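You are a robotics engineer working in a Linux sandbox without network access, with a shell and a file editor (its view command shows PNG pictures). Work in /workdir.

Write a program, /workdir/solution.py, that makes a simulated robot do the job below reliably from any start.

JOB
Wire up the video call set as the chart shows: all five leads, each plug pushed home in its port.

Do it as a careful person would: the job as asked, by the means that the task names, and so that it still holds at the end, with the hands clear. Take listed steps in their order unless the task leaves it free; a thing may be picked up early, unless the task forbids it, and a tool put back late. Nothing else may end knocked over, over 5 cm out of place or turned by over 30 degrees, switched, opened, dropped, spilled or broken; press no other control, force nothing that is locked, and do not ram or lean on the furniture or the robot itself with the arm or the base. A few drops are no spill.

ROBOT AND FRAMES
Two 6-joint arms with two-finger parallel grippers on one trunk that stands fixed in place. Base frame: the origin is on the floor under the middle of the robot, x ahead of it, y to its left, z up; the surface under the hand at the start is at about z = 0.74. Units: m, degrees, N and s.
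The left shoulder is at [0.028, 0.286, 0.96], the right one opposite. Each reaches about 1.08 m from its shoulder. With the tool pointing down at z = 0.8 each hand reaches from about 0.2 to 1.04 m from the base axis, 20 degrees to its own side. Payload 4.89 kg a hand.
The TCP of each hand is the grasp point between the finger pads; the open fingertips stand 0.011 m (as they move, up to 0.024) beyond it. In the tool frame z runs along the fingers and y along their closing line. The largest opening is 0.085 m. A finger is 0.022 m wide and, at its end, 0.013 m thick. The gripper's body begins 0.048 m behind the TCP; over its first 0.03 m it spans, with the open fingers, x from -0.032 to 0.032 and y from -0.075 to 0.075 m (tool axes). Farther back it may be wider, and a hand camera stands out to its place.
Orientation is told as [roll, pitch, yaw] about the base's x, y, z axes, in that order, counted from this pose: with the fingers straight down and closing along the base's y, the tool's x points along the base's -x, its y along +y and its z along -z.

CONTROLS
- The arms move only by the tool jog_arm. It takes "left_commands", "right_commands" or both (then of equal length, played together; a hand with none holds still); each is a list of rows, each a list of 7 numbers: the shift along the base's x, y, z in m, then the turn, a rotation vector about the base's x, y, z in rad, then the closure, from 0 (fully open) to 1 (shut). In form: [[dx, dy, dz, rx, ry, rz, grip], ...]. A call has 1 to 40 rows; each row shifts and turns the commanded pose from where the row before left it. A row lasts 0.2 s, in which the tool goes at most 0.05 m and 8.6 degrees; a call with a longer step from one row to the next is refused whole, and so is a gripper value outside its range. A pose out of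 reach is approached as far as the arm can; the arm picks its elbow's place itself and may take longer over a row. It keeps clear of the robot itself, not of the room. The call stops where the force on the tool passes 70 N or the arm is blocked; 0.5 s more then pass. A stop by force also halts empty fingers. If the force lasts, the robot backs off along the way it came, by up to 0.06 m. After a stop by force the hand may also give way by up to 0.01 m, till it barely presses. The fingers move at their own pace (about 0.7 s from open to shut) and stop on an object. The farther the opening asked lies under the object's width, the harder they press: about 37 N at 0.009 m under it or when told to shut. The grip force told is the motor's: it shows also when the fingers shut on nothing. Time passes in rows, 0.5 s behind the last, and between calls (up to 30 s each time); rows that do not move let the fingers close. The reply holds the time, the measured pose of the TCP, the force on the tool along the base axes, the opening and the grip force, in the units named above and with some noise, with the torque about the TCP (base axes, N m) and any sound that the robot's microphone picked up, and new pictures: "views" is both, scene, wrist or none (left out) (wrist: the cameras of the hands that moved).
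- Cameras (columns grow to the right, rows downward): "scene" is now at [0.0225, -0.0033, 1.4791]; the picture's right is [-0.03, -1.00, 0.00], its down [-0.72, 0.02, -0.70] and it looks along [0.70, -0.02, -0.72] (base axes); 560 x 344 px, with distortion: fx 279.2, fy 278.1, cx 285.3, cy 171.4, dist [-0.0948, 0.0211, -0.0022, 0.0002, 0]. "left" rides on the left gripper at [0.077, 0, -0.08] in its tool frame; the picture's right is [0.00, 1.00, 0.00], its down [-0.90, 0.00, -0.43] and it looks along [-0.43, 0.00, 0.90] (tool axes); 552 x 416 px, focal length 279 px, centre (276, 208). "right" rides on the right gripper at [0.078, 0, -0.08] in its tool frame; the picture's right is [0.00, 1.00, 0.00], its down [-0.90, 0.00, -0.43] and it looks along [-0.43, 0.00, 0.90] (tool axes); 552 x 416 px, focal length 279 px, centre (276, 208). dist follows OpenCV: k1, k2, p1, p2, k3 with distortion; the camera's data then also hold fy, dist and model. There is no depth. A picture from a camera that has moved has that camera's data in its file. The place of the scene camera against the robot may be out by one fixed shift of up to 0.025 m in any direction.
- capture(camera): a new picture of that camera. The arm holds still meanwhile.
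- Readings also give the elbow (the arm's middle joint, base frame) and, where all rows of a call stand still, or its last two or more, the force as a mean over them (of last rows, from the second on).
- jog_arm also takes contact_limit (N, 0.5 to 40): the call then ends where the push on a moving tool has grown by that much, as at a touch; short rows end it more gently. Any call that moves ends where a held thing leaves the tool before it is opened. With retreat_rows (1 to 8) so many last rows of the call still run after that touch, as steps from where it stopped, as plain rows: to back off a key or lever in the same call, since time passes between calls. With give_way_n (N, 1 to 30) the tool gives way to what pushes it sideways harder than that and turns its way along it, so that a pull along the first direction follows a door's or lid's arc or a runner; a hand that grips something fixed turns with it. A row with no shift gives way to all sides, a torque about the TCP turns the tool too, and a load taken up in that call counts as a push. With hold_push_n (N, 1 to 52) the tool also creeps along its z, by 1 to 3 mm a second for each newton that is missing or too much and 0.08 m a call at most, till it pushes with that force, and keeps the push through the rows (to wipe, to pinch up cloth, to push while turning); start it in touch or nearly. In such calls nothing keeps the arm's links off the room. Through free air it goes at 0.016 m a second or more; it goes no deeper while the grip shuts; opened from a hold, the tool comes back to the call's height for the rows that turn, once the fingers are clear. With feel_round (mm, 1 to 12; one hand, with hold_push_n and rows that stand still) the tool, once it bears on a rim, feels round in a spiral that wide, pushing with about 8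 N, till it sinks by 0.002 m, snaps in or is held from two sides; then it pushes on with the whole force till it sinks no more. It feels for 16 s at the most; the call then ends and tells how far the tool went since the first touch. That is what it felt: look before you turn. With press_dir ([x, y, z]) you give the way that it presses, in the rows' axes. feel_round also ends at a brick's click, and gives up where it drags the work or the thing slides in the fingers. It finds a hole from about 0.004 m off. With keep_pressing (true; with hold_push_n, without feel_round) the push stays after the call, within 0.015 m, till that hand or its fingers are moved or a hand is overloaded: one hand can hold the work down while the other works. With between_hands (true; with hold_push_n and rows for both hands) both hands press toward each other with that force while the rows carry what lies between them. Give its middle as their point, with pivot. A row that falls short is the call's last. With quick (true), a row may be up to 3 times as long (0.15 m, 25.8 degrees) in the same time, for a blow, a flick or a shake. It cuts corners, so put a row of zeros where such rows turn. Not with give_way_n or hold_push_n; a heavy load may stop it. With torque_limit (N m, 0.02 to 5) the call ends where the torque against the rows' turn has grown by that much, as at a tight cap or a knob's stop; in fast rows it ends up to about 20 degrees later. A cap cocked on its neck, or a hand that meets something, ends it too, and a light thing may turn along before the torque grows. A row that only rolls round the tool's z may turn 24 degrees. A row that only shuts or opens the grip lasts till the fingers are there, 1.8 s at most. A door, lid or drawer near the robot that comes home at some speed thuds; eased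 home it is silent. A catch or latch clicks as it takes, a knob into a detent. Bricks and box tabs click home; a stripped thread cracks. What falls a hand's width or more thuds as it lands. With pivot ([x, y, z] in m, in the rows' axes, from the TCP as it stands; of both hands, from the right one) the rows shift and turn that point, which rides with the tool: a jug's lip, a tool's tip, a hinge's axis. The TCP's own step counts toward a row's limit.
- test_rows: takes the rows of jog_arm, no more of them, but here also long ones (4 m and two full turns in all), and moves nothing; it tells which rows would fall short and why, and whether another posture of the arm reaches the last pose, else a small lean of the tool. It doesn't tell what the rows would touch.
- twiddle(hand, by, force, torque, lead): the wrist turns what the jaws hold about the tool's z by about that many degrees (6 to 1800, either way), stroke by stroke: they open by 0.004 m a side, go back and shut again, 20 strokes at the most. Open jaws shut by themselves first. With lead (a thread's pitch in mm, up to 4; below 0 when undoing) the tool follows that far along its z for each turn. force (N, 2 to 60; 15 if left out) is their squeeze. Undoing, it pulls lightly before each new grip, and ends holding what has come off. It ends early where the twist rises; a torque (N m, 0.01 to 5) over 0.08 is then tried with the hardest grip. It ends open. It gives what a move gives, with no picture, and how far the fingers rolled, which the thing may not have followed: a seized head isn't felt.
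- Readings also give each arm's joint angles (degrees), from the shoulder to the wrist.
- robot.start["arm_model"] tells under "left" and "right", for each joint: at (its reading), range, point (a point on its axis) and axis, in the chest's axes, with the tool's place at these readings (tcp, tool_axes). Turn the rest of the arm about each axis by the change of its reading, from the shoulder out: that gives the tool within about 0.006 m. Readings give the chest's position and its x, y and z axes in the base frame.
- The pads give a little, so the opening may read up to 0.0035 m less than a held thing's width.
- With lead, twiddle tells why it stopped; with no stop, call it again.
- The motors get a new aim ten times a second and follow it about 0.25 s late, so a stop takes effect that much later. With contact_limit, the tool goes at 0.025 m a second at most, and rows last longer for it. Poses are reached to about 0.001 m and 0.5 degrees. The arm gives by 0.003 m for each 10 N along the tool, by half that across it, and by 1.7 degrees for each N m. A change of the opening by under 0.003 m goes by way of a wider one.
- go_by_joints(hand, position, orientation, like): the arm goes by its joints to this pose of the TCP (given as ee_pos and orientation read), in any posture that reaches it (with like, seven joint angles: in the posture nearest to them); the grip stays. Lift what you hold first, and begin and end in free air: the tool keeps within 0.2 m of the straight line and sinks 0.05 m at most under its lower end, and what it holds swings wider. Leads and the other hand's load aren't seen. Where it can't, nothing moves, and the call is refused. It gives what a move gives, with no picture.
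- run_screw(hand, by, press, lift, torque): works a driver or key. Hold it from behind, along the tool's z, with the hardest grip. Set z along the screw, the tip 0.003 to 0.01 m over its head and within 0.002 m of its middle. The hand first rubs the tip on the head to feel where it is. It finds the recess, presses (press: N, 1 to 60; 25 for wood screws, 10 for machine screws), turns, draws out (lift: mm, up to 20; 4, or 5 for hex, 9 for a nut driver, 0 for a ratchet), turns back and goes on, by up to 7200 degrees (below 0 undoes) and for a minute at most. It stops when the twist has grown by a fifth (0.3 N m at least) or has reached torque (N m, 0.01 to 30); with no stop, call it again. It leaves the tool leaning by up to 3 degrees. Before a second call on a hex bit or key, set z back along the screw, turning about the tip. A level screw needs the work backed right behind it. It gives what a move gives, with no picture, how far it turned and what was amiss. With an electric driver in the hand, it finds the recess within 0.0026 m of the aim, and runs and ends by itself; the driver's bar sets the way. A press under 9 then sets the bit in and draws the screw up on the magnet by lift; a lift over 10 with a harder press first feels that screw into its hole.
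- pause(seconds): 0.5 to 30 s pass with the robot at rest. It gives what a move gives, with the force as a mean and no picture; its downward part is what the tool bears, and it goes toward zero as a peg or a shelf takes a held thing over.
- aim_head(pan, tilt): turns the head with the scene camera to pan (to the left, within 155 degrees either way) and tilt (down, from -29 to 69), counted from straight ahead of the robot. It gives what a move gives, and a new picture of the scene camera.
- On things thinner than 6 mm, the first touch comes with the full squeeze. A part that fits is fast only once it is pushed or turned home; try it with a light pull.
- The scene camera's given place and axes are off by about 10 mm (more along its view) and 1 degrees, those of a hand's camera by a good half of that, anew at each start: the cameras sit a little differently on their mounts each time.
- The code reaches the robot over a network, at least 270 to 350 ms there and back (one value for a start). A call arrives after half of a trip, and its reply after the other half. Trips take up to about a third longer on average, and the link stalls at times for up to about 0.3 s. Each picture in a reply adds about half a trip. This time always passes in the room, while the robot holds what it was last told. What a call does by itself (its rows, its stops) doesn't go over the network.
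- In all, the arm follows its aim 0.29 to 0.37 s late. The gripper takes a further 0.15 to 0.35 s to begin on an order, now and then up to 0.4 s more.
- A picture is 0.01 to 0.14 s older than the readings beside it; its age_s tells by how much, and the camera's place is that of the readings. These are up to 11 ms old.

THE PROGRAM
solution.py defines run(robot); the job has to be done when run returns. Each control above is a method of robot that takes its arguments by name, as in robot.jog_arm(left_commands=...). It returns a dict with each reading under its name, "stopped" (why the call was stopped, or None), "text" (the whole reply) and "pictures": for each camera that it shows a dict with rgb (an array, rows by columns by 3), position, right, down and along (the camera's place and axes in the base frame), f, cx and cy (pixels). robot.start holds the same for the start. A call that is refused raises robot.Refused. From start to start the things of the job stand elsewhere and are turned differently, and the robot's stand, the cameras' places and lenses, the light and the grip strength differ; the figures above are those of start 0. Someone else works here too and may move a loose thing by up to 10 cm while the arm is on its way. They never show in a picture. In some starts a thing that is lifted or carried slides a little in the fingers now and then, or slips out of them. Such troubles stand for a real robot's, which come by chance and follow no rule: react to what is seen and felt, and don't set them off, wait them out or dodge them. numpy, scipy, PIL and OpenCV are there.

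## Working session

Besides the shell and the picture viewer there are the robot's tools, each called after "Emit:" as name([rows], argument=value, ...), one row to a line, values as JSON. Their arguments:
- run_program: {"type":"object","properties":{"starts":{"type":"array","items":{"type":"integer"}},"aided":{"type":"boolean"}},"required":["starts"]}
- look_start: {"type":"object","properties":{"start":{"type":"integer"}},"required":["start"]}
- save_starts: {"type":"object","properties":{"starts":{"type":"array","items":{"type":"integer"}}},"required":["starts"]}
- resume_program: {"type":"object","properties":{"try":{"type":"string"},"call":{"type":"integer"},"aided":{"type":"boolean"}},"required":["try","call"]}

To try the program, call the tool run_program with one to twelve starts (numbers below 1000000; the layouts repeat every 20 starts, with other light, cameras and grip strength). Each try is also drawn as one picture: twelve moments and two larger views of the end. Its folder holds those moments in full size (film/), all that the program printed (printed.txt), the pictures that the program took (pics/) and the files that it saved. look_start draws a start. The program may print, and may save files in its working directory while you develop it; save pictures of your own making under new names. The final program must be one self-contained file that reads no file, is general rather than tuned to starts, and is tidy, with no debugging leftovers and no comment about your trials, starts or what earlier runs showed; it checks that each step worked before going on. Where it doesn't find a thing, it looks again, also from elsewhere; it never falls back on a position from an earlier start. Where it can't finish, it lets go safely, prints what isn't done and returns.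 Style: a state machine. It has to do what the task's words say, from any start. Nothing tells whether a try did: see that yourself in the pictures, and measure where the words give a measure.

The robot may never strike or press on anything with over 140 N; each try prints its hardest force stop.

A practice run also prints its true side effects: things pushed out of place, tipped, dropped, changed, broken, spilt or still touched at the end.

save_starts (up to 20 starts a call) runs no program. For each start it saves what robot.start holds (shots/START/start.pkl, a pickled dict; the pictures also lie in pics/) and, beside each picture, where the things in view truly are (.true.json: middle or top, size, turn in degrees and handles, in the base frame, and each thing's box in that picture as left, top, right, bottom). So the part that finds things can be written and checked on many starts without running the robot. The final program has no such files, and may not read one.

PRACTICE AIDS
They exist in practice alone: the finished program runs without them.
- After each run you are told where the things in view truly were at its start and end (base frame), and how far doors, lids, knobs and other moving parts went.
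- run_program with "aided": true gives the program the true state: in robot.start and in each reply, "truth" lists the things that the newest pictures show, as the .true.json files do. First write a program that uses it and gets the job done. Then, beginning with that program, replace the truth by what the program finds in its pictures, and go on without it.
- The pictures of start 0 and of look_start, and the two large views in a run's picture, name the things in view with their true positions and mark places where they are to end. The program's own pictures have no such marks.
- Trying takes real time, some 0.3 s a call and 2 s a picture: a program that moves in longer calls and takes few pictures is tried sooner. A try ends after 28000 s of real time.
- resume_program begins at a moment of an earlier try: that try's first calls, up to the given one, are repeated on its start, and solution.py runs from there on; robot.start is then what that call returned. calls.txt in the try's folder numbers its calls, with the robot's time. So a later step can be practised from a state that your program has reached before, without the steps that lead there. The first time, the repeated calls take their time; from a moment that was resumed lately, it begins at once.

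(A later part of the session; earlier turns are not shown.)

View /workdir/runs/031_start9469/film.png

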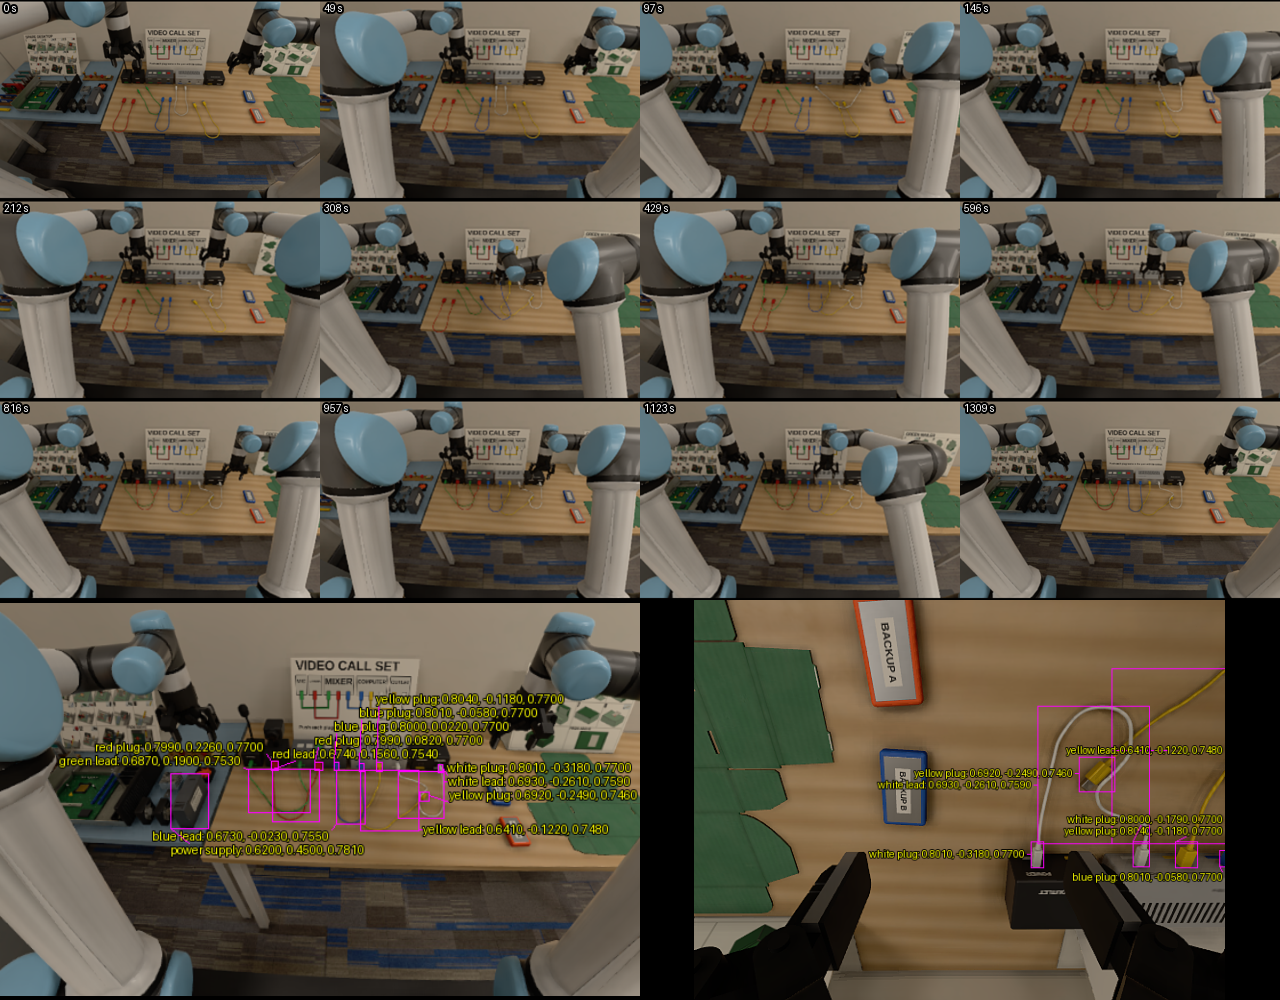

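```bash
cd /workdir && sed -n 420,900p solution.py
```

```text
SURE, DOUBTFUL = 0.55, 0.45


class Plug:
    """A plug's body: its middle and its axes (x toward the metal tip, z across its flat side)."""

    def __init__(self, name, position, axes, quality=0.0):
        self.name, self.position, self.axes, self.quality = name, np.array(position, float), axes, quality
        self.kind = KINDS[name]
        self.size = np.array(self.kind.body)

    @property
    def yaw(self):
        return np.degrees(np.arctan2(self.axes[1, 0], self.axes[0, 0]))

    def points(self, local):
        return self.position + np.asarray(local, float) @ self.axes.T

    def moved(self, change):
        """The plug shifted along, and turned about, its own axes."""
        return Plug(self.name, self.points(change[:3]), self.axes @ rotation(change[3:]), self.quality)

    def parts(self, margin=0.0):
        """Points that fill the body, the metal tip and the sleeve."""
        half, hole = self.size / 2, np.array(self.kind.hole) / 2
        boxes = [(-half, half), (np.r_[half[0], -hole], np.r_[half[0] + self.kind.tip, hole]),
                 (-np.r_[half[0] + SLEEVE_LENGTH, SLEEVE_RADIUS, SLEEVE_RADIUS],
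                  np.r_[-half[0], SLEEVE_RADIUS, SLEEVE_RADIUS])]
        return [self.points(box_points(low - margin, high + margin, 0.005)) for low, high in boxes]

    def circles(self, view, local):
        """The picture's circles (centres, radii) of balls that round off the body at these places of its core."""
        points = self.points(local * (self.size / 2 - self.kind.radius))
        position, axes = view.pose()
        return (view.project(points),
                self.kind.radius * view.camera.focal / np.maximum((points - position) @ axes[:, 2], 0.01))

    def outline(self, view):
        """The body's outline, but for where the cable leaves it: places of the core, pixels and outward normals."""
        centres = self.circles(view, CORNERS)[0]
        ring = cv2.convexHull(centres.astype(np.float32), returnPoints=False).ravel()
        local, normals = [], []
        for a, b in zip(ring, np.roll(ring, -1)):
            side = centres[b] - centres[a]
            count = int(np.clip(np.linalg.norm(side) / 2.0, 1, 25))
            local.extend(CORNERS[a] + np.outer((np.arange(count) + 0.5) / count, CORNERS[b] - CORNERS[a]))
            normals.extend([np.array([side[1], -side[0]]) / max(np.linalg.norm(side), 1e-6)] * count)
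        local, normals = np.array(local), np.array(normals)
        centres, radii = self.circles(view, local)
        pixels = centres + normals * radii[:, None]
        sleeve = view.project(self.points(np.outer(-self.size[0] / 2 - np.linspace(0, 2 * SLEEVE_LENGTH, 12), AHEAD)))
        gap = np.linalg.norm((pixels + normals)[:, None] - sleeve, axis=2).min(axis=1)
        free = gap > radii * 3.5 * MM / self.kind.radius + 1.0
        return local[free], pixels[free], normals[free]

    def covers(self, view, pixels, margin=1.0):
        """Which of the pixels show the body."""
        centres, radii = self.circles(view, CORNERS)
        hull = cv2.convexHull(centres.astype(np.float32))
        depths = [cv2.pointPolygonTest(hull, pixel.tolist(), True) for pixel in np.reshape(pixels, (-1, 2))]
        return np.reshape(depths, np.shape(pixels)[:-1]) > -radii.mean() - margin

    def fill(self, view):
        """How well the lead's colour fills the body, and how well the start of the cable."""
        inner = (np.array(np.meshgrid(np.linspace(-0.4, 0.4, 5), (-0.3, 0.0, 0.3), (-0.3, 0.3))).reshape(3, -1).T
                 * self.size)
        cable = (np.outer(-self.size[0] / 2 - np.linspace(0.008, 0.024, 5), AHEAD)
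                 + np.outer((-3, 0, 3), LEFT * MM)[:, None])
        body, cable = (view.sample(view.colour(self.name), self.points(local)) for local in (inner, cable))
        return body.mean(), np.max(cable * [[0.8], [1.0], [0.8]], axis=0).mean()

    def likeness(self, view):
        """High where the lead's colour fills the body and the cable behind it, and nothing around them."""
        _, pixels, normals = self.outline(view)
        margin = 3 * MM * view.camera.focal / np.linalg.norm(self.position - view.pose()[0])
        around = pick(view.colour(self.name), pixels + normals * margin).mean() if len(pixels) else 1.0
        tip = view.sample(view.colour(self.name),
                          self.points(box_points((0.004, -0.002, 0), (0.007, 0.002, 0), 0.002) + self.size * AHEAD / 2))
        body, cable = self.fill(view)
        return body + 0.5 * cable - 0.2 * tip.mean() - around


def find_edges(plug, view, reach):
    """Where the picture shows the body's outline, in the form of Plug.outline, and the number of places looked at."""
    local, pixels, normals = plug.outline(view)
    if len(pixels):
        seen = ~view.hidden(pixels + 2 * normals)
        local, pixels, normals = local[seen], pixels[seen], normals[seen]
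    if not len(pixels):
        return local, pixels, normals, 0
    steps = np.arange(-reach - 2.5, reach + 2.51, 0.25)
    lines = pixels[:, None] + normals[:, None] * steps[:, None]
    fall = -ndimage.gaussian_filter1d(pick(view.contrast(plug.name), lines), 3.0, order=1, mode="nearest")[:, 8:-8]
    colour = pick(view.colour(plug.name), lines)
    crossing = colour[:, :-16] - colour[:, 16:] > 0.3
    rows, best = np.arange(len(pixels)), np.clip(np.argmax(fall * crossing, axis=1), 1, fall.shape[1] - 2)
    a, b, c = (fall[rows, best + k] for k in (-1, 0, 1))
    found = crossing[rows, best] & (b >= np.maximum(a, c)) & (b > 0.004)
    offset = steps[best + 8] + 0.3 + 0.125 * (a - c) / np.minimum(a - 2 * b + c, -1e-9)
    return local[found], (pixels + normals * offset[:, None])[found], normals[found], len(pixels)


def fit_plug(guess, view, spread):
    """Moves the plug, as far as spread allows along and about its axes, till its outline fits the view."""
    change, spread, quality = np.zeros(6), np.array(spread, float), 0.0
    for reach in (6, 3, 2):
        local, pixels, normals, sought = find_edges(guess.moved(change), view, reach)
        if len(pixels) < 8:
            return Plug(guess.name, guess.position, guess.axes)

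        def residuals(values):
            centres, radii = guess.moved(values).circles(view, local)
            return np.r_[((centres - pixels) * normals).sum(axis=1) + radii, values / spread]

        result = least_squares(residuals, change, x_scale=spread, loss="soft_l1", f_scale=0.2 * reach, max_nfev=15)
        change = result.x
        quality = np.sum(abs(result.fun[:len(pixels)]) < 1.0) / max(sought, 16)
    plug = guess.moved(change)
    plug.quality = quality
    return plug


def locate(guess, view, row):
    """Fits a plug that lies on the table about there; its quality is low unless outline, colour and place all suit."""
    slid = [guess.moved(np.r_[ahead, np.zeros(5)]) for ahead in np.arange(-0.009, 0.01, 0.003)]
    plug = fit_plug(max(slid, key=lambda plug: plug.likeness(view)), view, ON_TABLE)
    ends = plug.points(np.outer((plug.size[0] / 2, -plug.size[0] / 2 - 2 * SLEEVE_LENGTH), AHEAD))
    likeness = plug.likeness(view) if row.from_base(ends)[:, 0].max() < 2 * MM else 0.0
    plug.quality = min(0.6 * plug.quality + 0.3 * likeness, likeness - 0.3)
    return plug


def follow(plug, view):
    """Finds a plug again that may have been pushed aside a little."""
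    changes = [np.r_[along, across, 0.0, 0.0, 0.0, angle] for along in (0.0, -0.006, 0.006)
               for across in np.arange(-0.018, 0.019, 0.003) for angle in (0.0, -0.25, 0.25, -0.5, 0.5)]
    return fit_plug(max(map(plug.moved, changes), key=lambda guess: guess.likeness(view)), view, ON_TABLE)


def find_plugs(view, name, row, seated, needed):
    """The plugs of that colour that lie on the table before the boxes, the clearest first."""
    step, height = 1.5 * MM, KINDS[name].body[2] / 2
    x, y = np.meshgrid(np.arange(-0.42, 0.0, step), np.arange(-0.43, 0.46, step))
    grid = row.to_base(np.stack([x, y, np.full_like(x, height)], -1))
    colour = view.sample(view.colour(name), grid)
    cover, wide = (cv2.GaussianBlur(colour, (0, 0), width / step) for width in (4.5 * MM, 16 * MM))
    blobs = np.argwhere((cover > 0.45) & (wide < 0.7) & (cover == ndimage.maximum_filter(cover, 11)))
    plugs = []
    for i, j in sorted(blobs, key=lambda blob: wide[tuple(blob)] - cover[tuple(blob)])[:8]:
        pixel = view.project(grid[i, j])
        if any(plug.covers(view, pixel) for plug in seated) or view.wood_around(grid[i, j]) < 0.25:
            continue
        guesses = [Plug(name, grid[i, j] + heading(yaw) * ahead, turn("z", yaw))
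                   for yaw in range(0, 360, 15) for ahead in (0.0, 0.005)]
        guess = max(guesses, key=lambda guess: guess.likeness(view))
        fits = [locate(guess.moved(np.r_[np.zeros(5), angle]), view, row) for angle in (0.0, np.pi)]
        plugs.append(max(fits, key=lambda plug: plug.quality))
    return distinct([plug for plug in plugs if plug.quality > needed])


def distinct(plugs):
    """The plugs without those that were found twice, the clearest first."""
    kept = []
    for plug in sorted(plugs, key=lambda plug: -plug.quality):
        if all(np.linalg.norm(plug.position - other.position) > 0.012 for other in kept):
            kept.append(plug)
    return kept


def seat(row, index):
    """The plug as it sits when it is home in that port."""
    name = PORTS[index][0]
    return Plug(name, row.port(index) - heading(row.yaw) * KINDS[name].body[0] / 2, row.axes)


def find_gap(view, row, index):
    """How far the farther front corner of the plug in that port stands off the box; None if no plug shows there."""
    register(view, row, index)
    fits = [fit_plug(seat(row, index).moved(np.r_[-out, np.zeros(5)]), view, IN_PORT) for out in (0.0, 0.005, 0.010)]
    plug = max(fits, key=lambda plug: plug.quality + plug.fill(view)[0])
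    if plug.quality < 0.4 or plug.fill(view)[0] < 0.7:
        return None
    return -row.from_base(plug.points(plug.size / 2 * [(1, 1, 0), (1, -1, 0)]))[:, 0].min()


def find_cables(view, row, plug, heights):
    """Where on the table the leads in the view would be if they ran at these heights; the plug itself is left out."""
    masks = {name: np.uint8(view.colour(name) > 0.5) for name in KINDS}
    for part, name in zip(plug.parts(2 * MM), (plug.name, "white", plug.name)):
        cv2.fillConvexPoly(masks[name], cv2.convexHull(np.int32(np.round(view.project(part)))), 0)
    mask = np.max(list(masks.values()), axis=0)
    pixels = np.argwhere(cv2.morphologyEx(mask, cv2.MORPH_OPEN, np.ones((2, 2), np.uint8)))[::3, ::-1]
    pixels = pixels[row.from_base(view.on_level(pixels, row.table))[:, 0] < -2 * MM]
    points = np.vstack([view.on_level(pixels, row.table + height) for height in heights])
    return points[np.linalg.norm(points - plug.position, axis=1) < 0.22]


def trace_cable(view, row, plug):
    """Follows the cable over the table from its plug on; yields points of it with their headings away from the plug."""
    point = plug.points(-AHEAD * (plug.size[0] / 2 + SLEEVE_LENGTH))
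    point[2] = row.table + CABLE_WIDTH / 2
    yaw, gaps, bends = plug.yaw + 180.0, 0, np.arange(-36.0, 37.0, 4.0)
    for _ in range(30):
        ahead = point + np.array([np.outer((0.003, 0.006, 0.009), heading(yaw + bend)) for bend in bends])
        score = view.sample(view.colour(plug.name), ahead).mean(axis=1)
        gaps = gaps + 1 if score.max() < 0.5 else 0
        if gaps > 3:
            return
        if not gaps:
            yaw += bends[np.argmax(ndimage.gaussian_filter1d(score, 2.0) - 0.002 * abs(bends))]
        if heading(yaw) @ (point - plug.position) < 0.0:
            return
        point = point + 0.005 * heading(yaw)
        if not gaps:
            yield point, yaw


# ---------------------------------------------------------------- which plug next

def ports_of(name):
    return [index for index, (colour, _) in enumerate(PORTS) if colour == name]


def final_course(row, name):
    """About how the lead's cable will run over the table once both its plugs are in."""
    left, right = row.places()[ports_of(name)]
    angles = np.linspace(0.0, np.pi, 80)
    return row.to_base(np.c_[-LOOP_DEPTH * np.sin(angles),
                             right + (left - right) * ramp(np.sin(np.pi / 2 * np.cos(angles)), -1, 1), 0 * angles])


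def lies_before(row, plug, index):
    """Whether the loose plug lies so near that port that a plug in it leaves the fingers no room."""
    x, y, _ = row.from_base(plug.position)
    return np.hypot(min(x + 0.033, 0.0), y - row.places()[index]) < 0.048


def lead_order(row, loose, seated):
    """The leads with loose plugs, in the order in which they cover each other least. One that is half plugged in
    comes first, since its free end is dragged about when a lead under it is moved."""
    def covering(first, later):
        plugs = [plug for plug in loose.values() if plug.name == later]
        distances = cdist([plug.position[:2] for plug in plugs], final_course(row, first)[:, :2]).min(axis=1)
        return (np.exp(-(distances / 0.028) ** 2).sum()
                + 2 * sum(lies_before(row, plug, index) for plug in plugs for index in ports_of(first)))

    names = list(dict.fromkeys(plug.name for plug in loose.values()))
    costs = {pair: covering(*pair) for pair in permutations(names, 2)}
    order = min(permutations(names), key=lambda order: sum(costs[pair] for pair in combinations(order, 2)))
    return sorted(order, key=lambda name: seated.isdisjoint(ports_of(name)))


def approaches_partner(row, loose, index):
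    """Whether, of a lead's two loose plugs, this one would be carried more toward the other, and so push it about."""
    left, right = ports_of(PORTS[index][0])
    if left not in loose or right not in loose:
        return False
    way = sum(row.places()[port] - row.from_base(loose[port].position)[1] for port in (left, right))
    return index == (right if way > 0 else left)


# ---------------------------------------------------------------- how to grip it

MAX_YAW = 115.0
DEEP, SHALLOW = 0.001, 0.0045
FINGER_GAP = 0.004
RELEASE_GAP = 0.006


class Grip:
    """A place for the fingers on a thing that lies on the table. With an entry, they come down shut at that offset,
    slip in sideways and only then open; the exits are the steps that bring the thing out from under others."""

    def __init__(self, row, point, yaw, tilt, width, height):
        self.row, self.yaw, self.tilt, self.width, self.height = row, yaw, tilt, width, height
        self.axes = tool_axes(yaw, tilt)
        self.point = np.r_[point[:2], row.table + PAD_HALF_WIDTH * abs(np.sin(np.radians(tilt)))]
        self.opening = width + 2 * FINGER_GAP
        self.clearance, self.entry, self.exits = DEEP, None, []

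    def lost_depth(self, plug):
        """How much higher than at its lowest corner the fingertips' slanting edge is where the plug's body begins."""
        behind = (plug.position - self.point) @ heading(self.yaw) + PAD_HALF_WIDTH - plug.size[0] / 2
        return max(behind, 0.0) * np.tan(np.radians(self.tilt))

    def tip(self, clearance=None):
        """The middle of the fingertips when their lowest corner is that high over the table."""
        return self.point + UP * (self.clearance if clearance is None else clearance)

    def tcp(self, clearance=None):
        return self.tip(clearance) - self.axes[:, 2] * fingertip(self.width)

    @property
    def hover(self):
        return self.height + 2.4 * MM


def hand_gap(points, tip, axes, opening):
    """About how far the nearest point stays outside the gripper, the space between its fingers and its camera."""
    local = (points - tip) @ axes
    depth, half = -local[:, 2], opening / 2
    across = np.interp(depth, (0.035, 0.038, 0.069, 0.072), (PAD_HALF_WIDTH, 0.020, 0.020, 0.038))
    along = np.interp(depth, (0.0, 0.010, 0.048, 0.072), (half + 0.008, half + 0.013, half + 0.033, 0.075))
    gaps = np.maximum(np.maximum(abs(local[:, 0]) - across, abs(local[:, 1]) - along), -depth)
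    return min(gaps.min(), np.linalg.norm(local - [0.078, 0.0, -0.11], axis=1).min() - 0.04)


def is_crossed(cables, point, yaw, opening):
    """Whether a cable lies where fingers with that heading and opening come down."""
    x, y, _ = ((cables - point) @ turn("z", yaw)).T
    return np.sum((abs(x) < PAD_HALF_WIDTH + 3 * MM) & (abs(y) < opening / 2 + 0.009)) > 2


class Clutter:
    """What stands round a loose plug: the boxes, the other plugs and the start of the seated ones' cables, bent away
    as far as is harmless, as solid points; and the cables that may be pushed aside."""

    def __init__(self, row, plug, others, seated, cables):
        self.row, self.plug, self.cables = row, plug, cables
        self.overhead = np.vstack([row.port(0)] + [part for index in seated for part in seat(row, index).parts()])
        self.fixed = np.vstack([row.solid(), self.overhead])
        sides = {index: np.sign(row.places()[index] - row.from_base(plug.position)[1]) for index in seated}
        bent = [seat(row, index).points(np.linspace((-0.025, 0.0, 0.0), (-0.060, 0.022 * side, -0.004), 8))
                for index, side in sides.items()]
        solid = np.vstack([self.fixed] + bent + [part for other in others for part in other.parts()])
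        distance = np.linalg.norm((solid - plug.position)[:, :2], axis=1)
        self.solid = solid[distance < distance.min() + 0.25]
        x, y, _ = ((cables - plug.position) @ plug.axes).T
        self.is_covered = np.sum((x > -plug.size[0] / 2) & (x < plug.size[0] / 2 + plug.kind.tip + 0.006)
                                 & (abs(y) < plug.size[1] / 2 + 3 * MM)) > 2

    def has_room(self, grip):
        return abs(grip.yaw) <= MAX_YAW and all(
            hand_gap(self.solid, grip.tip(clearance), grip.axes, grip.opening) > MM
            for clearance in (DEEP, 0.025, 0.06))

    def suits_port(self, grip, index):
        """Whether the hand, holding the plug like this, can push it home and open there."""
        home = seat(self.row, index)
        change = turn("z", home.yaw - self.plug.yaw)
        tip = home.position + change @ (grip.tip() - self.plug.position)
        return hand_gap(self.fixed, tip, change @ grip.axes, grip.width + 2 * RELEASE_GAP) > 1.5 * MM

    def plan_entry(self, grip, cables):
        """Finds the nearest offset at which shut fingers can come down free of cables, to push them off from there."""
        grip.entry = np.zeros(3)
        for offset in sorted(box_points((-0.06, -0.06, 0.0), (0.06, 0.06, 0.0), 0.004), key=np.linalg.norm):
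            if not is_crossed(cables, grip.point + offset, grip.yaw, 0.006):
                path = [grip.tip(grip.hover) + share * offset for share in (0.25, 0.5, 0.75, 1.0)]
                path += [grip.tip(clearance) + offset for clearance in (0.035, 0.06)]
                if all(hand_gap(self.solid, tip, grip.axes, 0.002) > MM for tip in path):
                    grip.entry = offset
                    return

    def best(self, grips, wary):
        """The first grip that is free of cables, else the most upright one, made shallow so as to stay above them."""
        if not grips:
            return None
        free = [grip for grip in grips if not is_crossed(self.cables, grip.point, grip.yaw, grip.opening)]
        body = np.vstack(self.plug.parts())
        if free and not (wary or self.is_covered):
            grip = free[0]
        else:
            grip = min(grips, key=lambda grip: grip.tilt)
            if grip.width > 2 * SLEEVE_RADIUS:
                grip.clearance = max(SHALLOW - grip.lost_depth(self.plug), DEEP)
            self.plan_entry(grip, np.vstack([self.cables, body]) if wary or self.is_covered else self.cables)
            grip.exits.append(grip.entry)
            body = body + grip.entry
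        if cdist(body[:, :2], self.overhead[:, :2]).min() < 0.005:
            grip.exits.append(-heading(self.row.yaw) * (self.row.from_base(body)[:, 0].max() + 0.045))
        return grip

    def body_grips(self, reversals, tilts, shifts):
        plug = self.plug
        grips = [Grip(self.row, plug.points(AHEAD * shift), wrapped(plug.yaw + reversal), tilt, *plug.size[1:])
                 for reversal in reversals for tilt in tilts for shift in shifts]
        return [grip for grip in grips if grip.lost_depth(plug) < 0.0055 and self.has_room(grip)]

    def port_grips(self, index):
        """The grips with which the plug can be taken straight to its port."""
        return [grip for grip in self.body_grips((0,), (15, 8, 22, 28), (-0.002, 0.0, -0.005))
                if self.suits_port(grip, index)]

    def shift_grips(self):
        """The grips with which it can at least be laid elsewhere: on its body, or else on its sleeve."""
        plug = self.plug
        behind = plug.points(-AHEAD * (plug.size[0] / 2 + PAD_HALF_WIDTH + 3 * MM))
        on_sleeve = [Grip(self.row, behind, wrapped(plug.yaw + reversal), 0.0, 2 * SLEEVE_RADIUS, plug.size[2])
                     for reversal in (0, 180)]
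        return (self.body_grips((0, 180), (0, 15, 28), (0.0, -0.006, 0.006, -0.012, -0.018))
                + list(filter(self.has_room, on_sleeve)))

    def cable_grips(self, view):
        """Grips along the plug's cable, first those with no other cable beside them."""
        free, crowded = [], []
        for point, yaw in list(trace_cable(view, self.row, self.plug))[3::2]:
            grip = Grip(self.row, point, (yaw + 90.0) % 180.0 - 90.0, 0.0, CABLE_WIDTH, 2 * CABLE_WIDTH)
            grip.clearance = 0.0
            if self.has_room(grip):
                beside = self.cables[abs((self.cables - point) @ heading(yaw + 90.0)) > 0.006]
                (crowded if is_crossed(beside, point, yaw, grip.opening) else free).append(grip)
        return free + crowded

    def free_place(self, toward=None):
        """A place near by, in about that direction, where the plug would lie clear of everything."""
        y = self.row.from_base(self.plug.position)[1]
        places = self.row.to_base(box_points((-0.20, np.clip(y - 0.08, -0.35, 0.25), 0.0),
                                             (-0.105, np.clip(y + 0.08, -0.27, 0.33), 0.0), 0.005))
        ways = (places - self.plug.position) * [1, 1, 0]
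        score = np.minimum(cdist(places[:, :2], np.vstack([self.cables, self.solid])[:, :2]).min(axis=1), 0.032)
        score -= 0.12 * np.linalg.norm(ways, axis=1)
        if toward is not None:
            score -= ways @ toward / np.linalg.norm(toward) < np.maximum(0.5 * np.linalg.norm(ways, axis=1), 0.03)
        return places[np.argmax(score)]


# ---------------------------------------------------------------- the hands

class Hand:
    """One arm: its readings, the pose that it was last told to hold, and its camera."""

    def __init__(self, robot, name, side):
        self.robot, self.name, self.side = robot, name, side
        self.heard_snap = False
        self.read(robot.start)
        self.aim, self.aim_axes = self.position, self.axes
        self.grip = 0.0
        self.camera = Camera(robot.capture(camera=name)["pictures"][name], self.position, self.axes)

    def read(self, reply):
        self.position = np.array(reply[self.name + "_ee_pos"], float)
        self.axes = turn("xyz", reply[self.name + "_orientation"]) @ TOOL_DOWN
        self.force = np.array(reply.get(self.name + "_mean force", reply[self.name + "_contact_force"]), float)
        self.width = float(reply[self.name + "_gripper_width"])
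        self.squeeze = float(reply[self.name + "_finger_force"])
        self.stopped = reply["stopped"]
        self.heard_snap |= "snap" in str(reply.get("heard"))

    def jog(self, rows, **options):
        """Plays the rows, and keeps the aim in step with the arm."""
        rows = [[float(value) for value in row] for row in rows]
        self.read(self.robot.jog_arm(**{self.name + "_commands": rows}, **options))
        for row in rows:
            self.aim, self.aim_axes = self.aim + row[:3], rotation(row[3:6]) @ self.aim_axes
        miss, twist = self.position - self.aim, rotation_vector(self.axes @ self.aim_axes.T)
        share = 0.0
        if self.stopped or "hold_push_n" in options:
            share = 1.0
        elif np.linalg.norm(self.force) < 2.5:
            share = 1.0 if np.linalg.norm(miss) > 7 * MM or np.linalg.norm(twist) > 0.025 else 0.25
        self.aim, self.aim_axes = self.aim + share * miss, rotation(share * twist) @ self.aim_axes

    def move(self, position=None, axes=None, opening=None, step=0.035, rest=1, **options):
        """Goes straight to a pose; returns whether the call ran to its end."""
        if opening is not None:
            self.grip = 1.0 - opening / FULL_OPENING
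        shift = np.zeros(3) if position is None else position - self.aim
        twist = np.zeros(3) if axes is None else rotation_vector(axes @ self.aim_axes.T)
        count = int(np.ceil(max(np.linalg.norm(shift) / step, np.linalg.norm(twist) / 0.12, 1)))
        rows = [[*shift / count, *twist / count, self.grip]] * count + [[0.0] * 6 + [self.grip]] * rest
        for first in range(0, len(rows), 40):
            self.jog(rows[first:first + 40], **options)
            if self.stopped:
                return False
        return True

    def is_at(self, position, axes):
        return (np.linalg.norm(self.position - position) < 0.008
                and np.linalg.norm(rotation_vector(self.axes @ axes.T)) < 0.04)

    def look(self):
        rgb = self.robot.capture(camera=self.name)["pictures"][self.name]["rgb"]
        opening = FULL_OPENING if self.grip == 0.0 else self.width
        return View(self.camera, rgb, (self.aim + self.position) / 2, self.axes, opening)


# ---------------------------------------------------------------- the job

MAX_ROUNDS = 80
MAX_PUSHES = 3
```

```bash
cd /workdir && sed -n 900,1361p solution.py
```

```text
MAX_PUSHES = 3
TRAVEL_HEIGHT = 0.075
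CARRY_HEIGHT = 0.060
PUSH_FORCE = 18.0
HOME_TOLERANCE = 0.0013
TIP_SAG = 0.0006


class State(Enum):
    SURVEY = auto()
    OVERVIEW = auto()
    INSPECT = auto()
    APPROACH = auto()
    GRASP = auto()
    CARRY = auto()
    INSERT = auto()
    RELEASE = auto()
    SET_DOWN = auto()
    UNPLUG = auto()
    PULL_CLEAR = auto()
    FINAL_CHECK = auto()
    RESEAT = auto()
    FINISH = auto()


class Job:
    """The state machine. Each state has a method of its name, which returns the next state."""

    def __init__(self, robot):
        self.robot = robot
        self.hands = [Hand(robot, "left", 1), Hand(robot, "right", -1)]
        self.row = None
        self.seated, self.loose, self.overviews = set(), {}, {}
        self.last_seen = {index: place for index, (_, place) in enumerate(PORTS)}
        self.tried, self.pushed_again, self.mistaken, self.rounds = {}, Counter(), [], 0
        self.gaps, self.snapped, self.redone = {}, set(), set()
        # The lead in turn, and the plug in work: who takes it where and how, what follows the grasp, and how it then
        # sits in the tool frame. A plug of another lead is only taken out of the way.
        self.lead = self.hand = self.port = self.plug = self.grip = self.around = self.purpose = self.held = None

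    def run(self):
        state = State.SURVEY
        while state is not State.FINISH:
            try:
                state = getattr(self, state.name.lower())()
            except (self.robot.Refused, ValueError, cv2.error) as fault:
                print(f"The step {state.name} broke off:", fault)
                self.rounds += MAX_ROUNDS // 4
                state = State.SET_DOWN if self.held and state is not State.SET_DOWN else State.OVERVIEW
        self.finish()

    # ------------------------------------------------------------ moves and looks

    def travel(self, hand, place, tilt, yaw=0.0):
        """Brings the open, empty hand to a place of the row's frame, high enough over all plugs."""
        self.rise(hand)
        return hand.move(self.row.to_base(place), tool_axes(self.row.yaw + yaw, tilt), FULL_OPENING)

    def rise(self, hand):
        missing = self.row.table + TRAVEL_HEIGHT + fingertip(hand.width) - hand.aim[2]
        if missing > 0.012:
            hand.move(hand.aim + UP * missing, step=0.015)

    def take_hand(self, *places):
        """The hand for work at these places along the row; the other one makes room for it."""
        hand, other = self.hands if sum(places) > 0 else self.hands[::-1]
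        if min(abs(self.row.from_base(other.aim)[1] - y) for y in places) < 0.33:
            self.park(other)
        return hand

    def park(self, hand):
        self.travel(hand, (-0.16, 0.40 * hand.side, 0.24), 0.0)

    def look_down(self, hand, x, y):
        """A picture from above a place of the row's frame, as nearly as the boxes and the microphone allow."""
        limit = -0.075 if y > self.row.places()[0] - 0.1 else -0.05
        self.travel(hand, (min(x + 0.059, limit), y, 0.11), -12.0)
        return hand.look()

    def port_gap(self, index):
        """Looks closely at a port, thrice unless all is well: how far its plug stands out, or None if none is in it."""
        y = self.row.places()[index]
        hand, gaps = self.take_hand(y), []
        for aside in (0.0, 0.02, -0.02):
            self.travel(hand, (-0.06, y + aside, 0.085), -5.0)
            gap = find_gap(hand.look(), self.row, index)
            gaps += [] if gap is None else [gap]
            if gaps and np.mean(gaps) < HOME_TOLERANCE:
                break
        return np.mean(gaps) if gaps else None

    def remedy(self, index):
        """Looks closely at a seated plug; returns the state that it calls for, if any. One that pushing doesn't bring
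        home or straighten is plugged in afresh."""
        gap = self.gaps[index] = self.port_gap(index)
        if gap is None:
            self.seated.remove(index)
            return State.OVERVIEW
        self.port, self.plug = index, seat(self.row, index).moved(np.r_[-gap, np.zeros(5)])
        doubts = [gap > HOME_TOLERANCE, index not in self.snapped]
        self.pushed_again[index] += any(doubts)
        if any(doubts) and self.pushed_again[index] <= MAX_PUSHES:
            return State.RESEAT
        if all(doubts) or gap > HOME_TOLERANCE * (3 if index in self.redone else 1):
            self.redone.add(index)
            return State.UNPLUG
        return None

    def open_ports(self, name):
        return [index for index in ports_of(name) if index not in self.seated]

    def plugs_in(self, views, name, needed=SURE):
        seats = [seat(self.row, index) for index in self.seated]
        found = distinct([plug for view in views for plug in find_plugs(view, name, self.row, seats, needed)])
        return [plug for plug in found if not any(
            plug.name == other.name and np.linalg.norm(plug.position - other.position) < 0.012
            for other in self.mistaken)]

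    def search(self, name, thorough):
        """The lead's loose plugs; where the overviews miss one, it looks from nearer and from elsewhere."""
        views, ports = list(self.overviews.values()), self.open_ports(name)
        plugs = self.plugs_in(views, name)
        places = [(x, y + 0.04 * (self.rounds % 3 - 1)) for x in (-0.09, -0.22) for y in np.linspace(-0.31, 0.31, 6)]
        last_seen = np.mean([self.last_seen[index] for index in ports])
        places.sort(key=lambda place: np.hypot(place[0] + 0.1, place[1] - last_seen))
        for x, y in places if thorough else places[:3]:
            if len(plugs) >= len(ports):
                break
            views.append(self.look_down(self.take_hand(y), x, y))
            plugs = distinct(plugs + self.plugs_in(views[-1:], name))
        if thorough and len(plugs) < len(ports):
            self.seated |= {index for index in ports if self.port_gap(index) is not None}
            plugs = self.plugs_in(views, name, DOUBTFUL)
        return plugs[:len(self.open_ports(name))]

    def find_loose(self, thorough):
        """The loose plugs under the ports that they are to go to, so that a lead's two ends don't cross."""
        loose = {}
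        for name in filter(self.open_ports, KINDS):
            plugs = sorted(self.search(name, thorough), key=lambda plug: -self.row.from_base(plug.position)[1])
            loose.update(zip(self.open_ports(name), plugs))
        self.last_seen.update({index: self.row.from_base(plug.position)[1] for index, plug in loose.items()})
        return loose

    def clutter(self, plug, cables=np.zeros((0, 3))):
        others = [other for other in self.loose.values() if np.linalg.norm(other.position - plug.position) > 0.008]
        return Clutter(self.row, plug, others, self.seated, cables)

    def failures(self, plug):
        """How often this plug was tried where it lies now."""
        return sum(np.linalg.norm(place - plug.position) < 0.018 for place in self.tried.get(plug.name, []))

    def holds_plug(self):
        return -0.002 < self.hand.width - self.plug.size[1] < 0.0015

    def place_for(self, plug):
        """The tool's pose that puts the held plug where that one is."""
        axes = plug.axes @ self.held.axes.T
        return plug.position - axes @ self.held.position, axes

    def home_pose(self):
        """The tool's pose with the held plug home in its port."""
        place, axes = self.place_for(seat(self.row, self.port))
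        return place + UP * TIP_SAG, axes

    def free_place(self, toward=None):
        cables = find_cables(self.overviews[self.hand], self.row, self.plug, (0.002, 0.02))
        if self.plug.name != self.lead:
            cables = np.vstack([cables, final_course(self.row, self.lead)])
        return self.clutter(self.plug, cables).free_place(toward) + UP * self.plug.size[2] / 2

    def lower(self, place, step, leeway=0.0):
        """Lowers the hand, easing off at a touch; returns whether it got within leeway of the place."""
        hand = self.hand
        if hand.move(place, step=step, contact_limit=4.5):
            return True
        hand.move(hand.aim + UP * 1.2 * MM)
        return hand.aim[2] < place[2] + leeway

    def centre_on_plug(self):
        """Looks between the hovering fingers and follows a shifted plug; returns whether it can be gripped."""
        hand, grip, plug = self.hand, self.grip, self.plug
        view = hand.look()
        view.is_shaded = True
        seen = follow(plug, view)
        if seen.quality < 0.6:
            return plug.fill(view)[0] > 0.25
        along, across, _ = (seen.points((grip.point - plug.position) @ plug.axes) - grip.point) @ plug.axes
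        if not -0.005 < along < 0.012 or abs(wrapped(seen.yaw - plug.yaw)) > 20.0:
            return False
        if abs(across) < 0.002:
            return True
        grip.point = grip.point + across * heading(plug.yaw + 90.0)
        return ((abs(across) < 0.005 or self.around.has_room(grip)) and hand.move(hand.aim + UP * 1.5 * MM)
                and hand.move(grip.tcp(grip.hover + 1.5 * MM), step=0.004, contact_limit=5))

    def give_up(self):
        self.rise(self.hand)
        return State.OVERVIEW

    def let_go(self):
        """Opens till the fingers are free of whatever they held, and draws back."""
        hand = self.hand
        for _ in range(3):
            hand.move(opening=min(hand.width + 2 * RELEASE_GAP, FULL_OPENING), rest=4)
            if hand.squeeze < 1.5:
                break
        hand.move(hand.aim - hand.aim_axes[:, 2] * 0.04, step=0.01)
        self.held = None
        return self.give_up()

    def grip_in_port(self):
        """Grips a plug in its port, deep and from wide in case it sags or is askew; returns whether it holds."""
        hand = self.hand = self.take_hand(self.row.places()[self.port])
        plug = self.plug
        grip = Grip(self.row, plug.points(-0.003 * AHEAD), plug.yaw, 15.0, *plug.size[1:])
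        place = grip.tcp(PORT_HEIGHT - 0.012)
        hand.move(place - grip.axes[:, 2] * 0.055, grip.axes, grip.width + 0.02, rest=3)
        if not hand.move(place, step=0.004, contact_limit=4):
            return False
        hand.move(opening=0.0, rest=4)
        self.held = Plug(plug.name, (plug.position - hand.aim) @ hand.aim_axes * [1, 0, 1], hand.aim_axes.T @ plug.axes)
        return self.holds_plug()

    # ------------------------------------------------------------ states

    def survey(self):
        """Finds the row of boxes, and measures it and the cameras' mounts from several sides."""
        for x, z in ((0.55, 1.0), (0.48, 1.05), (0.60, 1.05)):
            views = []
            for hand in self.hands:
                hand.move(np.array([x, 0.2 * hand.side, z]), tool_axes(0.0, 22.0), FULL_OPENING)
                views.append(hand.look())
                place_camera(views[-1])
            row, strips = find_row(views)
            if strips < 4.0 or len(adjust(row, views, 0.015)) < 5:
                continue
            self.row = row
            for hand in self.hands:
                for yaw, tilt, (back, y, height) in ((0, 0, (0.11, 0.17, 0.17)), (25, 30, (0.10, 0.14, 0.09)),
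                                                     (0, 15, (0.07, 0.17, 0.06))):
                    self.travel(hand, (-back, y * hand.side, height), tilt, yaw * hand.side)
                    views.append(hand.look())
                self.park(hand)
            adjust(row, views, 0.004)
            misses = adjust(row, views, 0.002)
            if len(misses) >= 20 and np.median(abs(misses)) < 0.8:
                return State.OVERVIEW
        self.row = None
        return State.FINISH

    def overview(self):
        """Checks that the seated plugs are still in, finds the loose ones and picks the next."""
        self.rounds += 1
        if self.rounds > MAX_ROUNDS or self.row is None:
            return State.FINISH
        for hand in sorted(self.hands, key=lambda hand: hand is not self.hand):
            self.travel(hand, (-0.10, 0.19 * hand.side, 0.235), -5.0)
            self.overviews[hand] = hand.look()
        for index in sorted(self.seated):
            in_view = max(min(seat(self.row, index).fill(view)) for view in self.overviews.values())
            if in_view < 0.3 and self.port_gap(index) is None:
                self.seated.remove(index)
        if len(self.seated) == len(PORTS):
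            return State.FINAL_CHECK
        loose = self.loose = self.find_loose(False) or self.find_loose(True)
        if not loose:
            self.rounds, self.mistaken = self.rounds + 5, []
            return State.OVERVIEW
        order = lead_order(self.row, loose, self.seated)
        port = min(loose, key=lambda index: 7 * order.index(loose[index].name) + self.failures(loose[index])
                   + 3.5 * approaches_partner(self.row, loose, index))
        self.lead = loose[port].name
        in_way = [index for index, plug in loose.items() if plug.name != self.lead and self.failures(plug) < 5
                  and any(lies_before(self.row, plug, other) for other in self.open_ports(self.lead))]
        self.port = in_way[0] if in_way else port
        return State.INSPECT

    def inspect(self):
        """Looks at the plug from above and plans the grip: for the port if there is room, else to lay it free."""
        sought = self.loose[self.port]
        x, y, _ = self.row.from_base(sought.position)
        self.hand = self.take_hand(y, self.row.places()[self.port])
        view = self.look_down(self.hand, x, y)
        fits = self.plugs_in([view], sought.name) + [locate(sought, view, self.row)]
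        self.plug = max(fits, key=lambda plug: plug.quality * (np.linalg.norm(plug.position - sought.position) < 0.015))
        is_clear = self.plug.quality > DOUBTFUL
        plug = self.loose[self.port] = self.plug if is_clear else sought
        over = sorted((index for index in self.seated if lies_before(self.row, plug, index)),
                      key=lambda index: abs(self.row.places()[index] - y))
        attempt = self.failures(plug)
        self.tried.setdefault(plug.name, []).append(plug.position)
        plans = [(State.UNPLUG, over if attempt < 2 else [], False)]
        if is_clear:
            clutter = self.around = self.clutter(plug, find_cables(view, self.row, plug, (0.002, 0.017, 0.032)))
            to_port = clutter.port_grips(self.port) if plug.name == self.lead else []
            to_shift, on_cable = clutter.shift_grips(), clutter.cable_grips(view)
            plans = [(State.CARRY, to_port, False), (State.CARRY, to_port, True), (State.SET_DOWN, to_shift, False),
                     (State.UNPLUG, over, False), (State.SET_DOWN, to_shift, True), (State.PULL_CLEAR, on_cable, False),
                     (State.SET_DOWN, to_shift[::-1], True), (State.PULL_CLEAR, on_cable[3:], True)]
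        plans = [plan for plan in plans if plan[1]]
        if not plans:
            self.mistaken.append(sought)
            return State.OVERVIEW
        self.purpose, grips, wary = plans[attempt % len(plans)]
        if self.purpose is State.UNPLUG:
            self.port = over[0]
            return State.UNPLUG
        if self.purpose is State.PULL_CLEAR:
            self.grip = grips[0]
            clutter.plan_entry(self.grip, clutter.cables)
        else:
            self.grip = clutter.best(grips, wary)
        return State.APPROACH

    def approach(self):
        """Brings the open fingers just above their place, pushing cables aside, and checks that the plug is there."""
        hand, grip = self.hand, self.grip
        entry, opening = (np.zeros(3), grip.opening) if grip.entry is None else (grip.entry, 0.002)
        hand.move(grip.tcp(TRAVEL_HEIGHT) + entry, grip.axes, opening, rest=3)
        arrived = (hand.is_at(grip.tcp(TRAVEL_HEIGHT) + entry, grip.axes)
                   and self.lower(grip.tcp(grip.hover) + entry, 0.005, 0.003))
        if arrived and grip.entry is not None:
            arrived = (hand.move(grip.tcp(grip.hover), step=0.004, contact_limit=5)
                       and hand.move(opening=grip.opening, rest=3))
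        if arrived and self.purpose is not State.PULL_CLEAR:
            arrived = self.centre_on_plug()
        return State.GRASP if arrived else self.give_up()

    def grasp(self):
        """Lowers and shuts the fingers, checks what they hold, and brings it out from under whatever hangs over it."""
        hand, grip, plug = self.hand, self.grip, self.plug
        if not self.lower(grip.tcp(), 0.003, grip.height - grip.clearance - 0.003):
            return self.give_up()
        hand.move(opening=0.0, rest=4)
        lying = turn("z", grip.yaw + 180.0 * (abs(wrapped(plug.yaw - grip.yaw)) > 90.0))
        middle = np.r_[plug.position[:2], self.row.table + plug.size[2] / 2]
        self.held = Plug(plug.name, (middle - hand.aim) @ hand.aim_axes * [1, 0, 1], hand.aim_axes.T @ lying)
        if hand.width < 0.0015 or hand.width > grip.width + 0.0015:
            return self.let_go()
        if grip.exits:
            hand.move(hand.aim + UP * 0.007, step=0.004)
        for step in grip.exits:
            hand.move(hand.aim + step, step=0.005, contact_limit=4)
        return State.SET_DOWN if self.purpose is State.CARRY and not self.holds_plug() else self.purpose

    def carry(self):
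        """Lifts the plug and brings it before its port."""
        hand, ahead = self.hand, heading(self.row.yaw)
        self.snapped.discard(self.port)
        self.pushed_again[self.port] = 0
        home, axes = self.home_pose()
        before = home - ahead * self.plug.kind.tip
        height = home[2] + CARRY_HEIGHT - PORT_HEIGHT
        for place, turned in ((np.r_[hand.aim[:2], height], None), (np.r_[(before - 0.025 * ahead)[:2], height], axes),
                              (before - 0.008 * ahead, axes)):
            if not (hand.move(place, turned, step=0.01, contact_limit=4) and self.holds_plug()):
                return State.SET_DOWN
        return State.INSERT

    def is_latched(self, home):
        """Whether the plug has snapped in, or else is all the way in and withstands a light pull."""
        hand, ahead = self.hand, heading(self.row.yaw)
        if hand.heard_snap or (hand.position - home) @ ahead < -0.005:
            return hand.heard_snap
        for _ in range(14):
            hand.move(hand.aim - ahead * (0.6 * MM + 0.15 * MM * max(-hand.force @ ahead, 0.0)), rest=3)
            if hand.force @ ahead > 3.5:
                hand.move(hand.aim + ahead * 0.002)
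                return True
            if (hand.position - home) @ ahead < -0.007:
                break
        return False

    def insert(self):
        """Pushes the plug home; if its tip meets the box's front instead, feels round for the port."""
        hand, ahead = self.hand, heading(self.row.yaw)
        home, _ = self.home_pose()
        hand.heard_snap = False
        hand.move(home + ahead * 0.008, step=0.002, rest=0, contact_limit=PUSH_FORCE)
        if self.is_latched(home):
            return State.RELEASE
        if self.holds_plug():
            hand.move(hand.aim - ahead * 0.002)
            hand.move(rest=2, feel_round=5, hold_push_n=PUSH_FORCE, press_dir=ahead.tolist())
            if self.is_latched(home):
                return State.RELEASE
        self.seated.discard(self.port)
        hand.move(home - ahead * (self.plug.kind.tip + 0.025), step=0.004, contact_limit=12)
        return State.SET_DOWN

    def release(self):
        """Lets go of the plug in its port. One that has not snapped in may only be jammed, so it is checked at once."""
        if self.hand.heard_snap:
            self.snapped.add(self.port)
        self.seated.add(self.port)
        self.loose.pop(self.port, None)
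        self.let_go()
        return State.OVERVIEW if self.port in self.snapped else self.remedy(self.port) or State.OVERVIEW

    def set_down(self):
        """Lays the plug on a free spot, heading for the boxes as nearly as the wrist allows, to be gripped anew."""
        hand, row = self.hand, self.row
        if hand.width < 0.002:
            return self.let_go()
        reversal = 0.0 if self.held.axes[0, 0] < 0 else np.copysign(180.0 - MAX_YAW, self.plug.yaw)
        place, axes = self.place_for(Plug(self.plug.name, self.free_place(), turn("z", row.yaw + reversal)))
        above = np.r_[place[:2], place[2] + 0.06]
        hand.move(np.r_[hand.aim[:2], above[2]], step=0.01, contact_limit=5)
        hand.move(above, axes, step=0.01, contact_limit=5)
        self.lower(np.r_[hand.aim[:2], place[2]], 0.005)
        if self.purpose is State.SET_DOWN and abs(hand.width - self.grip.width) < 0.002:
            self.tried[self.plug.name] = []
        return self.let_go()

    def unplug(self):
        """Takes out a plug that sits badly or hems in a loose one, to lay it aside and plug it in again later."""
        self.plug = seat(self.row, self.port)
        if not self.grip_in_port():
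            return self.let_go()
        way = -heading(self.row.yaw) * (self.plug.kind.tip + 0.012)
        if not self.hand.move(self.hand.aim + way, step=0.002, contact_limit=PUSH_FORCE):
            return self.let_go()
        self.seated.remove(self.port)
        return State.SET_DOWN

    def pull_clear(self):
        """Draws a hemmed-in plug into the open by its cable."""
        hand = self.hand
        way = (self.free_place((self.grip.point - self.plug.position) * [1, 1, 0]) - self.plug.position) * [1, 1, 0]
        hand.move(hand.aim + UP * 0.005, step=0.0025)
        start = hand.aim
        if not (hand.move(start + 0.3 * way, step=0.001, contact_limit=2.5)
                and hand.move(start + way, step=0.002, contact_limit=2.5)):
            hand.move(hand.aim - 0.02 * way / np.linalg.norm(way), step=0.004)
        return self.let_go()

    def final_check(self):
        """Looks closely at every port."""
        return next(filter(None, map(self.remedy, range(len(PORTS)))), State.FINISH)

    def reseat(self):
        """Grips a plug that may not be home in its port, to push it again."""
        self.lead = self.plug.name
        return State.INSERT if self.grip_in_port() else self.let_go()

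    def finish(self):
        """Takes the hands away and tells what isn't done."""
        if self.row is None:
            print("Not done: the row of boxes was not found, so no lead is plugged in.")
            return
        for hand in self.hands:
            self.park(hand)
        faults = [f"port {index + 1} has no {name} plug" if index not in self.seated
                  else f"the plug of port {index + 1} stands out" for index, (name, _) in enumerate(PORTS)
                  if index not in self.seated or (self.gaps.get(index) or 0.0) > HOME_TOLERANCE]
        print("Not done (ports counted from the left): " + ", ".join(faults) if faults
              else "All five leads are plugged in.")


def run(robot):
    Job(robot).run()
```

```bash
cd /workdir && cat sel.py; cat runs/031_start9469/printed.txt; head -c 1500 runs/031_start9469/calls.txt; ls runs/031_start9469/pics | grep png | tr '\n' ' ' | sed 's/.png//g; s/_left/L/g; s/_right/R/g'; ls; ls src
```

```text
import sys, glob, cv2, numpy as np
d = sys.argv[1]; cols = int(sys.argv[2]); names = sys.argv[3:]
tiles = []
for n in names:
    p = glob.glob(f"runs/{d}/pics/{int(n):03d}_*.png")[0]
    t = cv2.resize(cv2.imread(p), (1800 // cols, 1800 // cols * 416 // 552), interpolation=cv2.INTER_AREA)
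    t = np.clip(t.astype(np.float32) * 1.3, 0, 255).astype(np.uint8)
    cv2.putText(t, p.split('/')[-1][:-4], (3, 14), cv2.FONT_HERSHEY_SIMPLEX, 0.5, (255, 255, 255), 2)
    tiles.append(t)
while len(tiles) % cols: tiles.append(tiles[0] * 0)
cv2.imwrite("all.png", np.vstack([np.hstack(tiles[i:i+cols]) for i in range(0, len(tiles), cols)]))
Not done (ports counted from the left): port 9 has no yellow plug
1 0.2 s capture
2 0.7 s capture
3 2.7 s jog_arm
4 3.0 s capture
5 6.6 s jog_arm
6 6.9 s capture
7 15.4 s jog_arm
8 15.7 s capture
9 18.1 s jog_arm
10 18.4 s capture
11 20.6 s jog_arm
12 20.9 s capture
13 22.5 s jog_arm
14 25.4 s jog_arm
15 27.7 s jog_arm
16 27.9 s capture
17 30.4 s jog_arm
18 30.6 s capture
19 32.9 s jog_arm
20 33.1 s capture
21 34.8 s jog_arm
22 37.6 s jog_arm
23 48.8 s jog_arm
24 49.0 s capture
25 51.6 s jog_arm
26 51.9 s capture
27 61.6 s jog_arm
28 63.9 s jog_arm
29 64.1 s capture
30 68.2 s jog_arm
31 71.8 s jog_arm
32 72.1 s capture
33 74.7 s jog_arm
34 77.0 s jog_arm
35 80.2 s jog_arm
36 90.2 s jog_arm
37 92.7 s jog_arm
38 96.4 s jog_arm
39 98.5 s jog_arm
40 100.5 s jog_arm
41 102.8 s jog_arm
42 103.1 s capture
43 105.7 s jog_arm
44 106.0 s capture
45 111.3 s jog_arm
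46 113.8 s jog_arm
47 114.1 s capture
48 117.9 s jog_arm
49 121.6 s jog_arm
50 121.8 s capture
51 124.4 s jog_arm
52 126.7 s jog_arm
53 129.9 s jog_arm
54 136.4 s jog_arm
55 138.9 s jog_arm
56 142.4 s jog_arm
57 144.7 s jog_arm
58 146.7 s jog_arm
59 148.8 s jog_arm
60 149.1 s capture
61 151.7 s jog_arm
62 152.0 s capture
63 156.3 s jog_arm
64 156.6 s capture
65 160.1 s jog_arm
66 163.5 s jog_arm
67 166.0 s jog_arm
68 168.1 s jog_arm
69 168.3 s capture
70 170.6 s jog_arm
71 173.3 s jog_arm
72 174.8 s jog_arm
73 176.9 s jog_arm
74 179.8 s jog_arm
75 185.9 s jog_arm
76 187.7 s jog_arm
77 191.8 s jog_arm
78 197.7 s jog_arm
79 201.5 s jog_arm
80 202.8 s jog_arm
81 205.0 s jog_arm
82 207.1 s jog_000L 000R 000_scene 001L 002R 004L 007R 010L 012L 015L 020R 022R 025R 030L 032R 036R 040R 055R 057L 061R 065R 078R 080L 083R 089R 108R 111L 113R 116R 120R 131R 134L 136R 138R 140R 143L 145R 147R 149R 153R 156R 167R 169L 172R 174R 176R 179L 183L 194L 196R 198R 201R 203R 205L 208L 219L 221R 224R 226R 228R 230L 233L 244L 246R 248R 250R 253R 256L 259L 270L 272R 274R 276R 278R 281L 284L 295L 297R 299R 301R 303R 305R 307R 309R 312R 315R 317R 320L 322L 324L 326L 328L 330L 332R 334R 337R 339L 341R 343R 345R 347R 349R 351L 353R 355R 357R 359R 362R 364R 366R 369R 371R 374L 376L 378L 380L 382L 384L 387R 389R 391R 393R 395L 397R 399R 401R 403L 405R 407R 409R 411R 413R 416R 418R 421R 423R 426L 428L 430L 432L 434L 436L 438R 440R 443R 445R 447L 449R 451R 453R 455R 457L 459R 461R 463R 465R 467R 469R 473R 475R 477R 480L 482L 484L 486L 488L 490L 492R 494R 496R 498R 501L 503R 505R 507R 509R 511L 513R 515R 517R 519R 521R 523R 525R 528R 530R 534L 536L 538L 540L 542L 544L 546R 548R 550R 552R 554L 556R 558R 560R 562L 564R 566R 568R 571R 573R 575R 577R 580R 582R 585L 587L 589L 591L 593L 595L 597R 599R 601R 603R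 605L 608R 610R 612R 614R 616L 618R 620R 622R 624R 626R 628R 631R 633R 635R 638L 640L 642L 645L 647L 649L 651R 653R 655R 657R 659L 661R 663R 665R 667R 669L 671R 673R 675R 677R 679R 681R 683R 687R 689R 692L 694L 696L 698L 700L 702L 704R 706R 708R 710R 712L 714R 716R 718R 720L 722R 724R 726R 728R 731R 733R 735R 738R 740R 743L 745L 747L 749L 751L 753L 755R 757R 759R 761R 763L 765R 767R 769R 771R 773L 776R 778R 780R 782R 784R 786R 789R 791R 793R 796L 798L 800L 802L 804L 806L 808R 810R 812R __pycache__
all.png
allpics.py
base.py
build.sh
calls.py
dbg.py
dbg.txt
e1.py
e2.py
e3.py
e4.py
e5.py
e6.py
e7.py
e8.py
e9.py
ed.py
fin_024.png
fin_025.png
fin_031.png
fin_mont.py
geo.py
lib.py
lib_prev.py
mont.py
old
pics
rl.py
rounds.py
runs
rv.py
sel.py
shot.py
shots
solution.py
src
start0
sum.py
sum0.py
t_cal.py
t_col.py
t_drag.py
t_drag2.py
t_false.py
t_find.py
t_find2.py
t_fo.py
t_fo2.py
t_fo3.py
t_gap.py
t_held.py
t_held0.py
t_hover.py
t_ins.py
t_j.py
t_k.py
t_mic.py
t_miss.py
t_o.py
t_order.py
t_pad.py
t_plan.py
t_plug.py
t_pose.py
t_re.py
t_reg.py
t_room.py
t_settle.py
t_shape.py
t_skew.py
t_sweep.py
t_txt.py
t_v.py
t_walk.py
up.py
v
views.pkl
vis.py
x_drag.py
a_head.py
b_view.py
c_row.py
d_plug.py
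e_plan.py
f_hand.py
g_job.py
```

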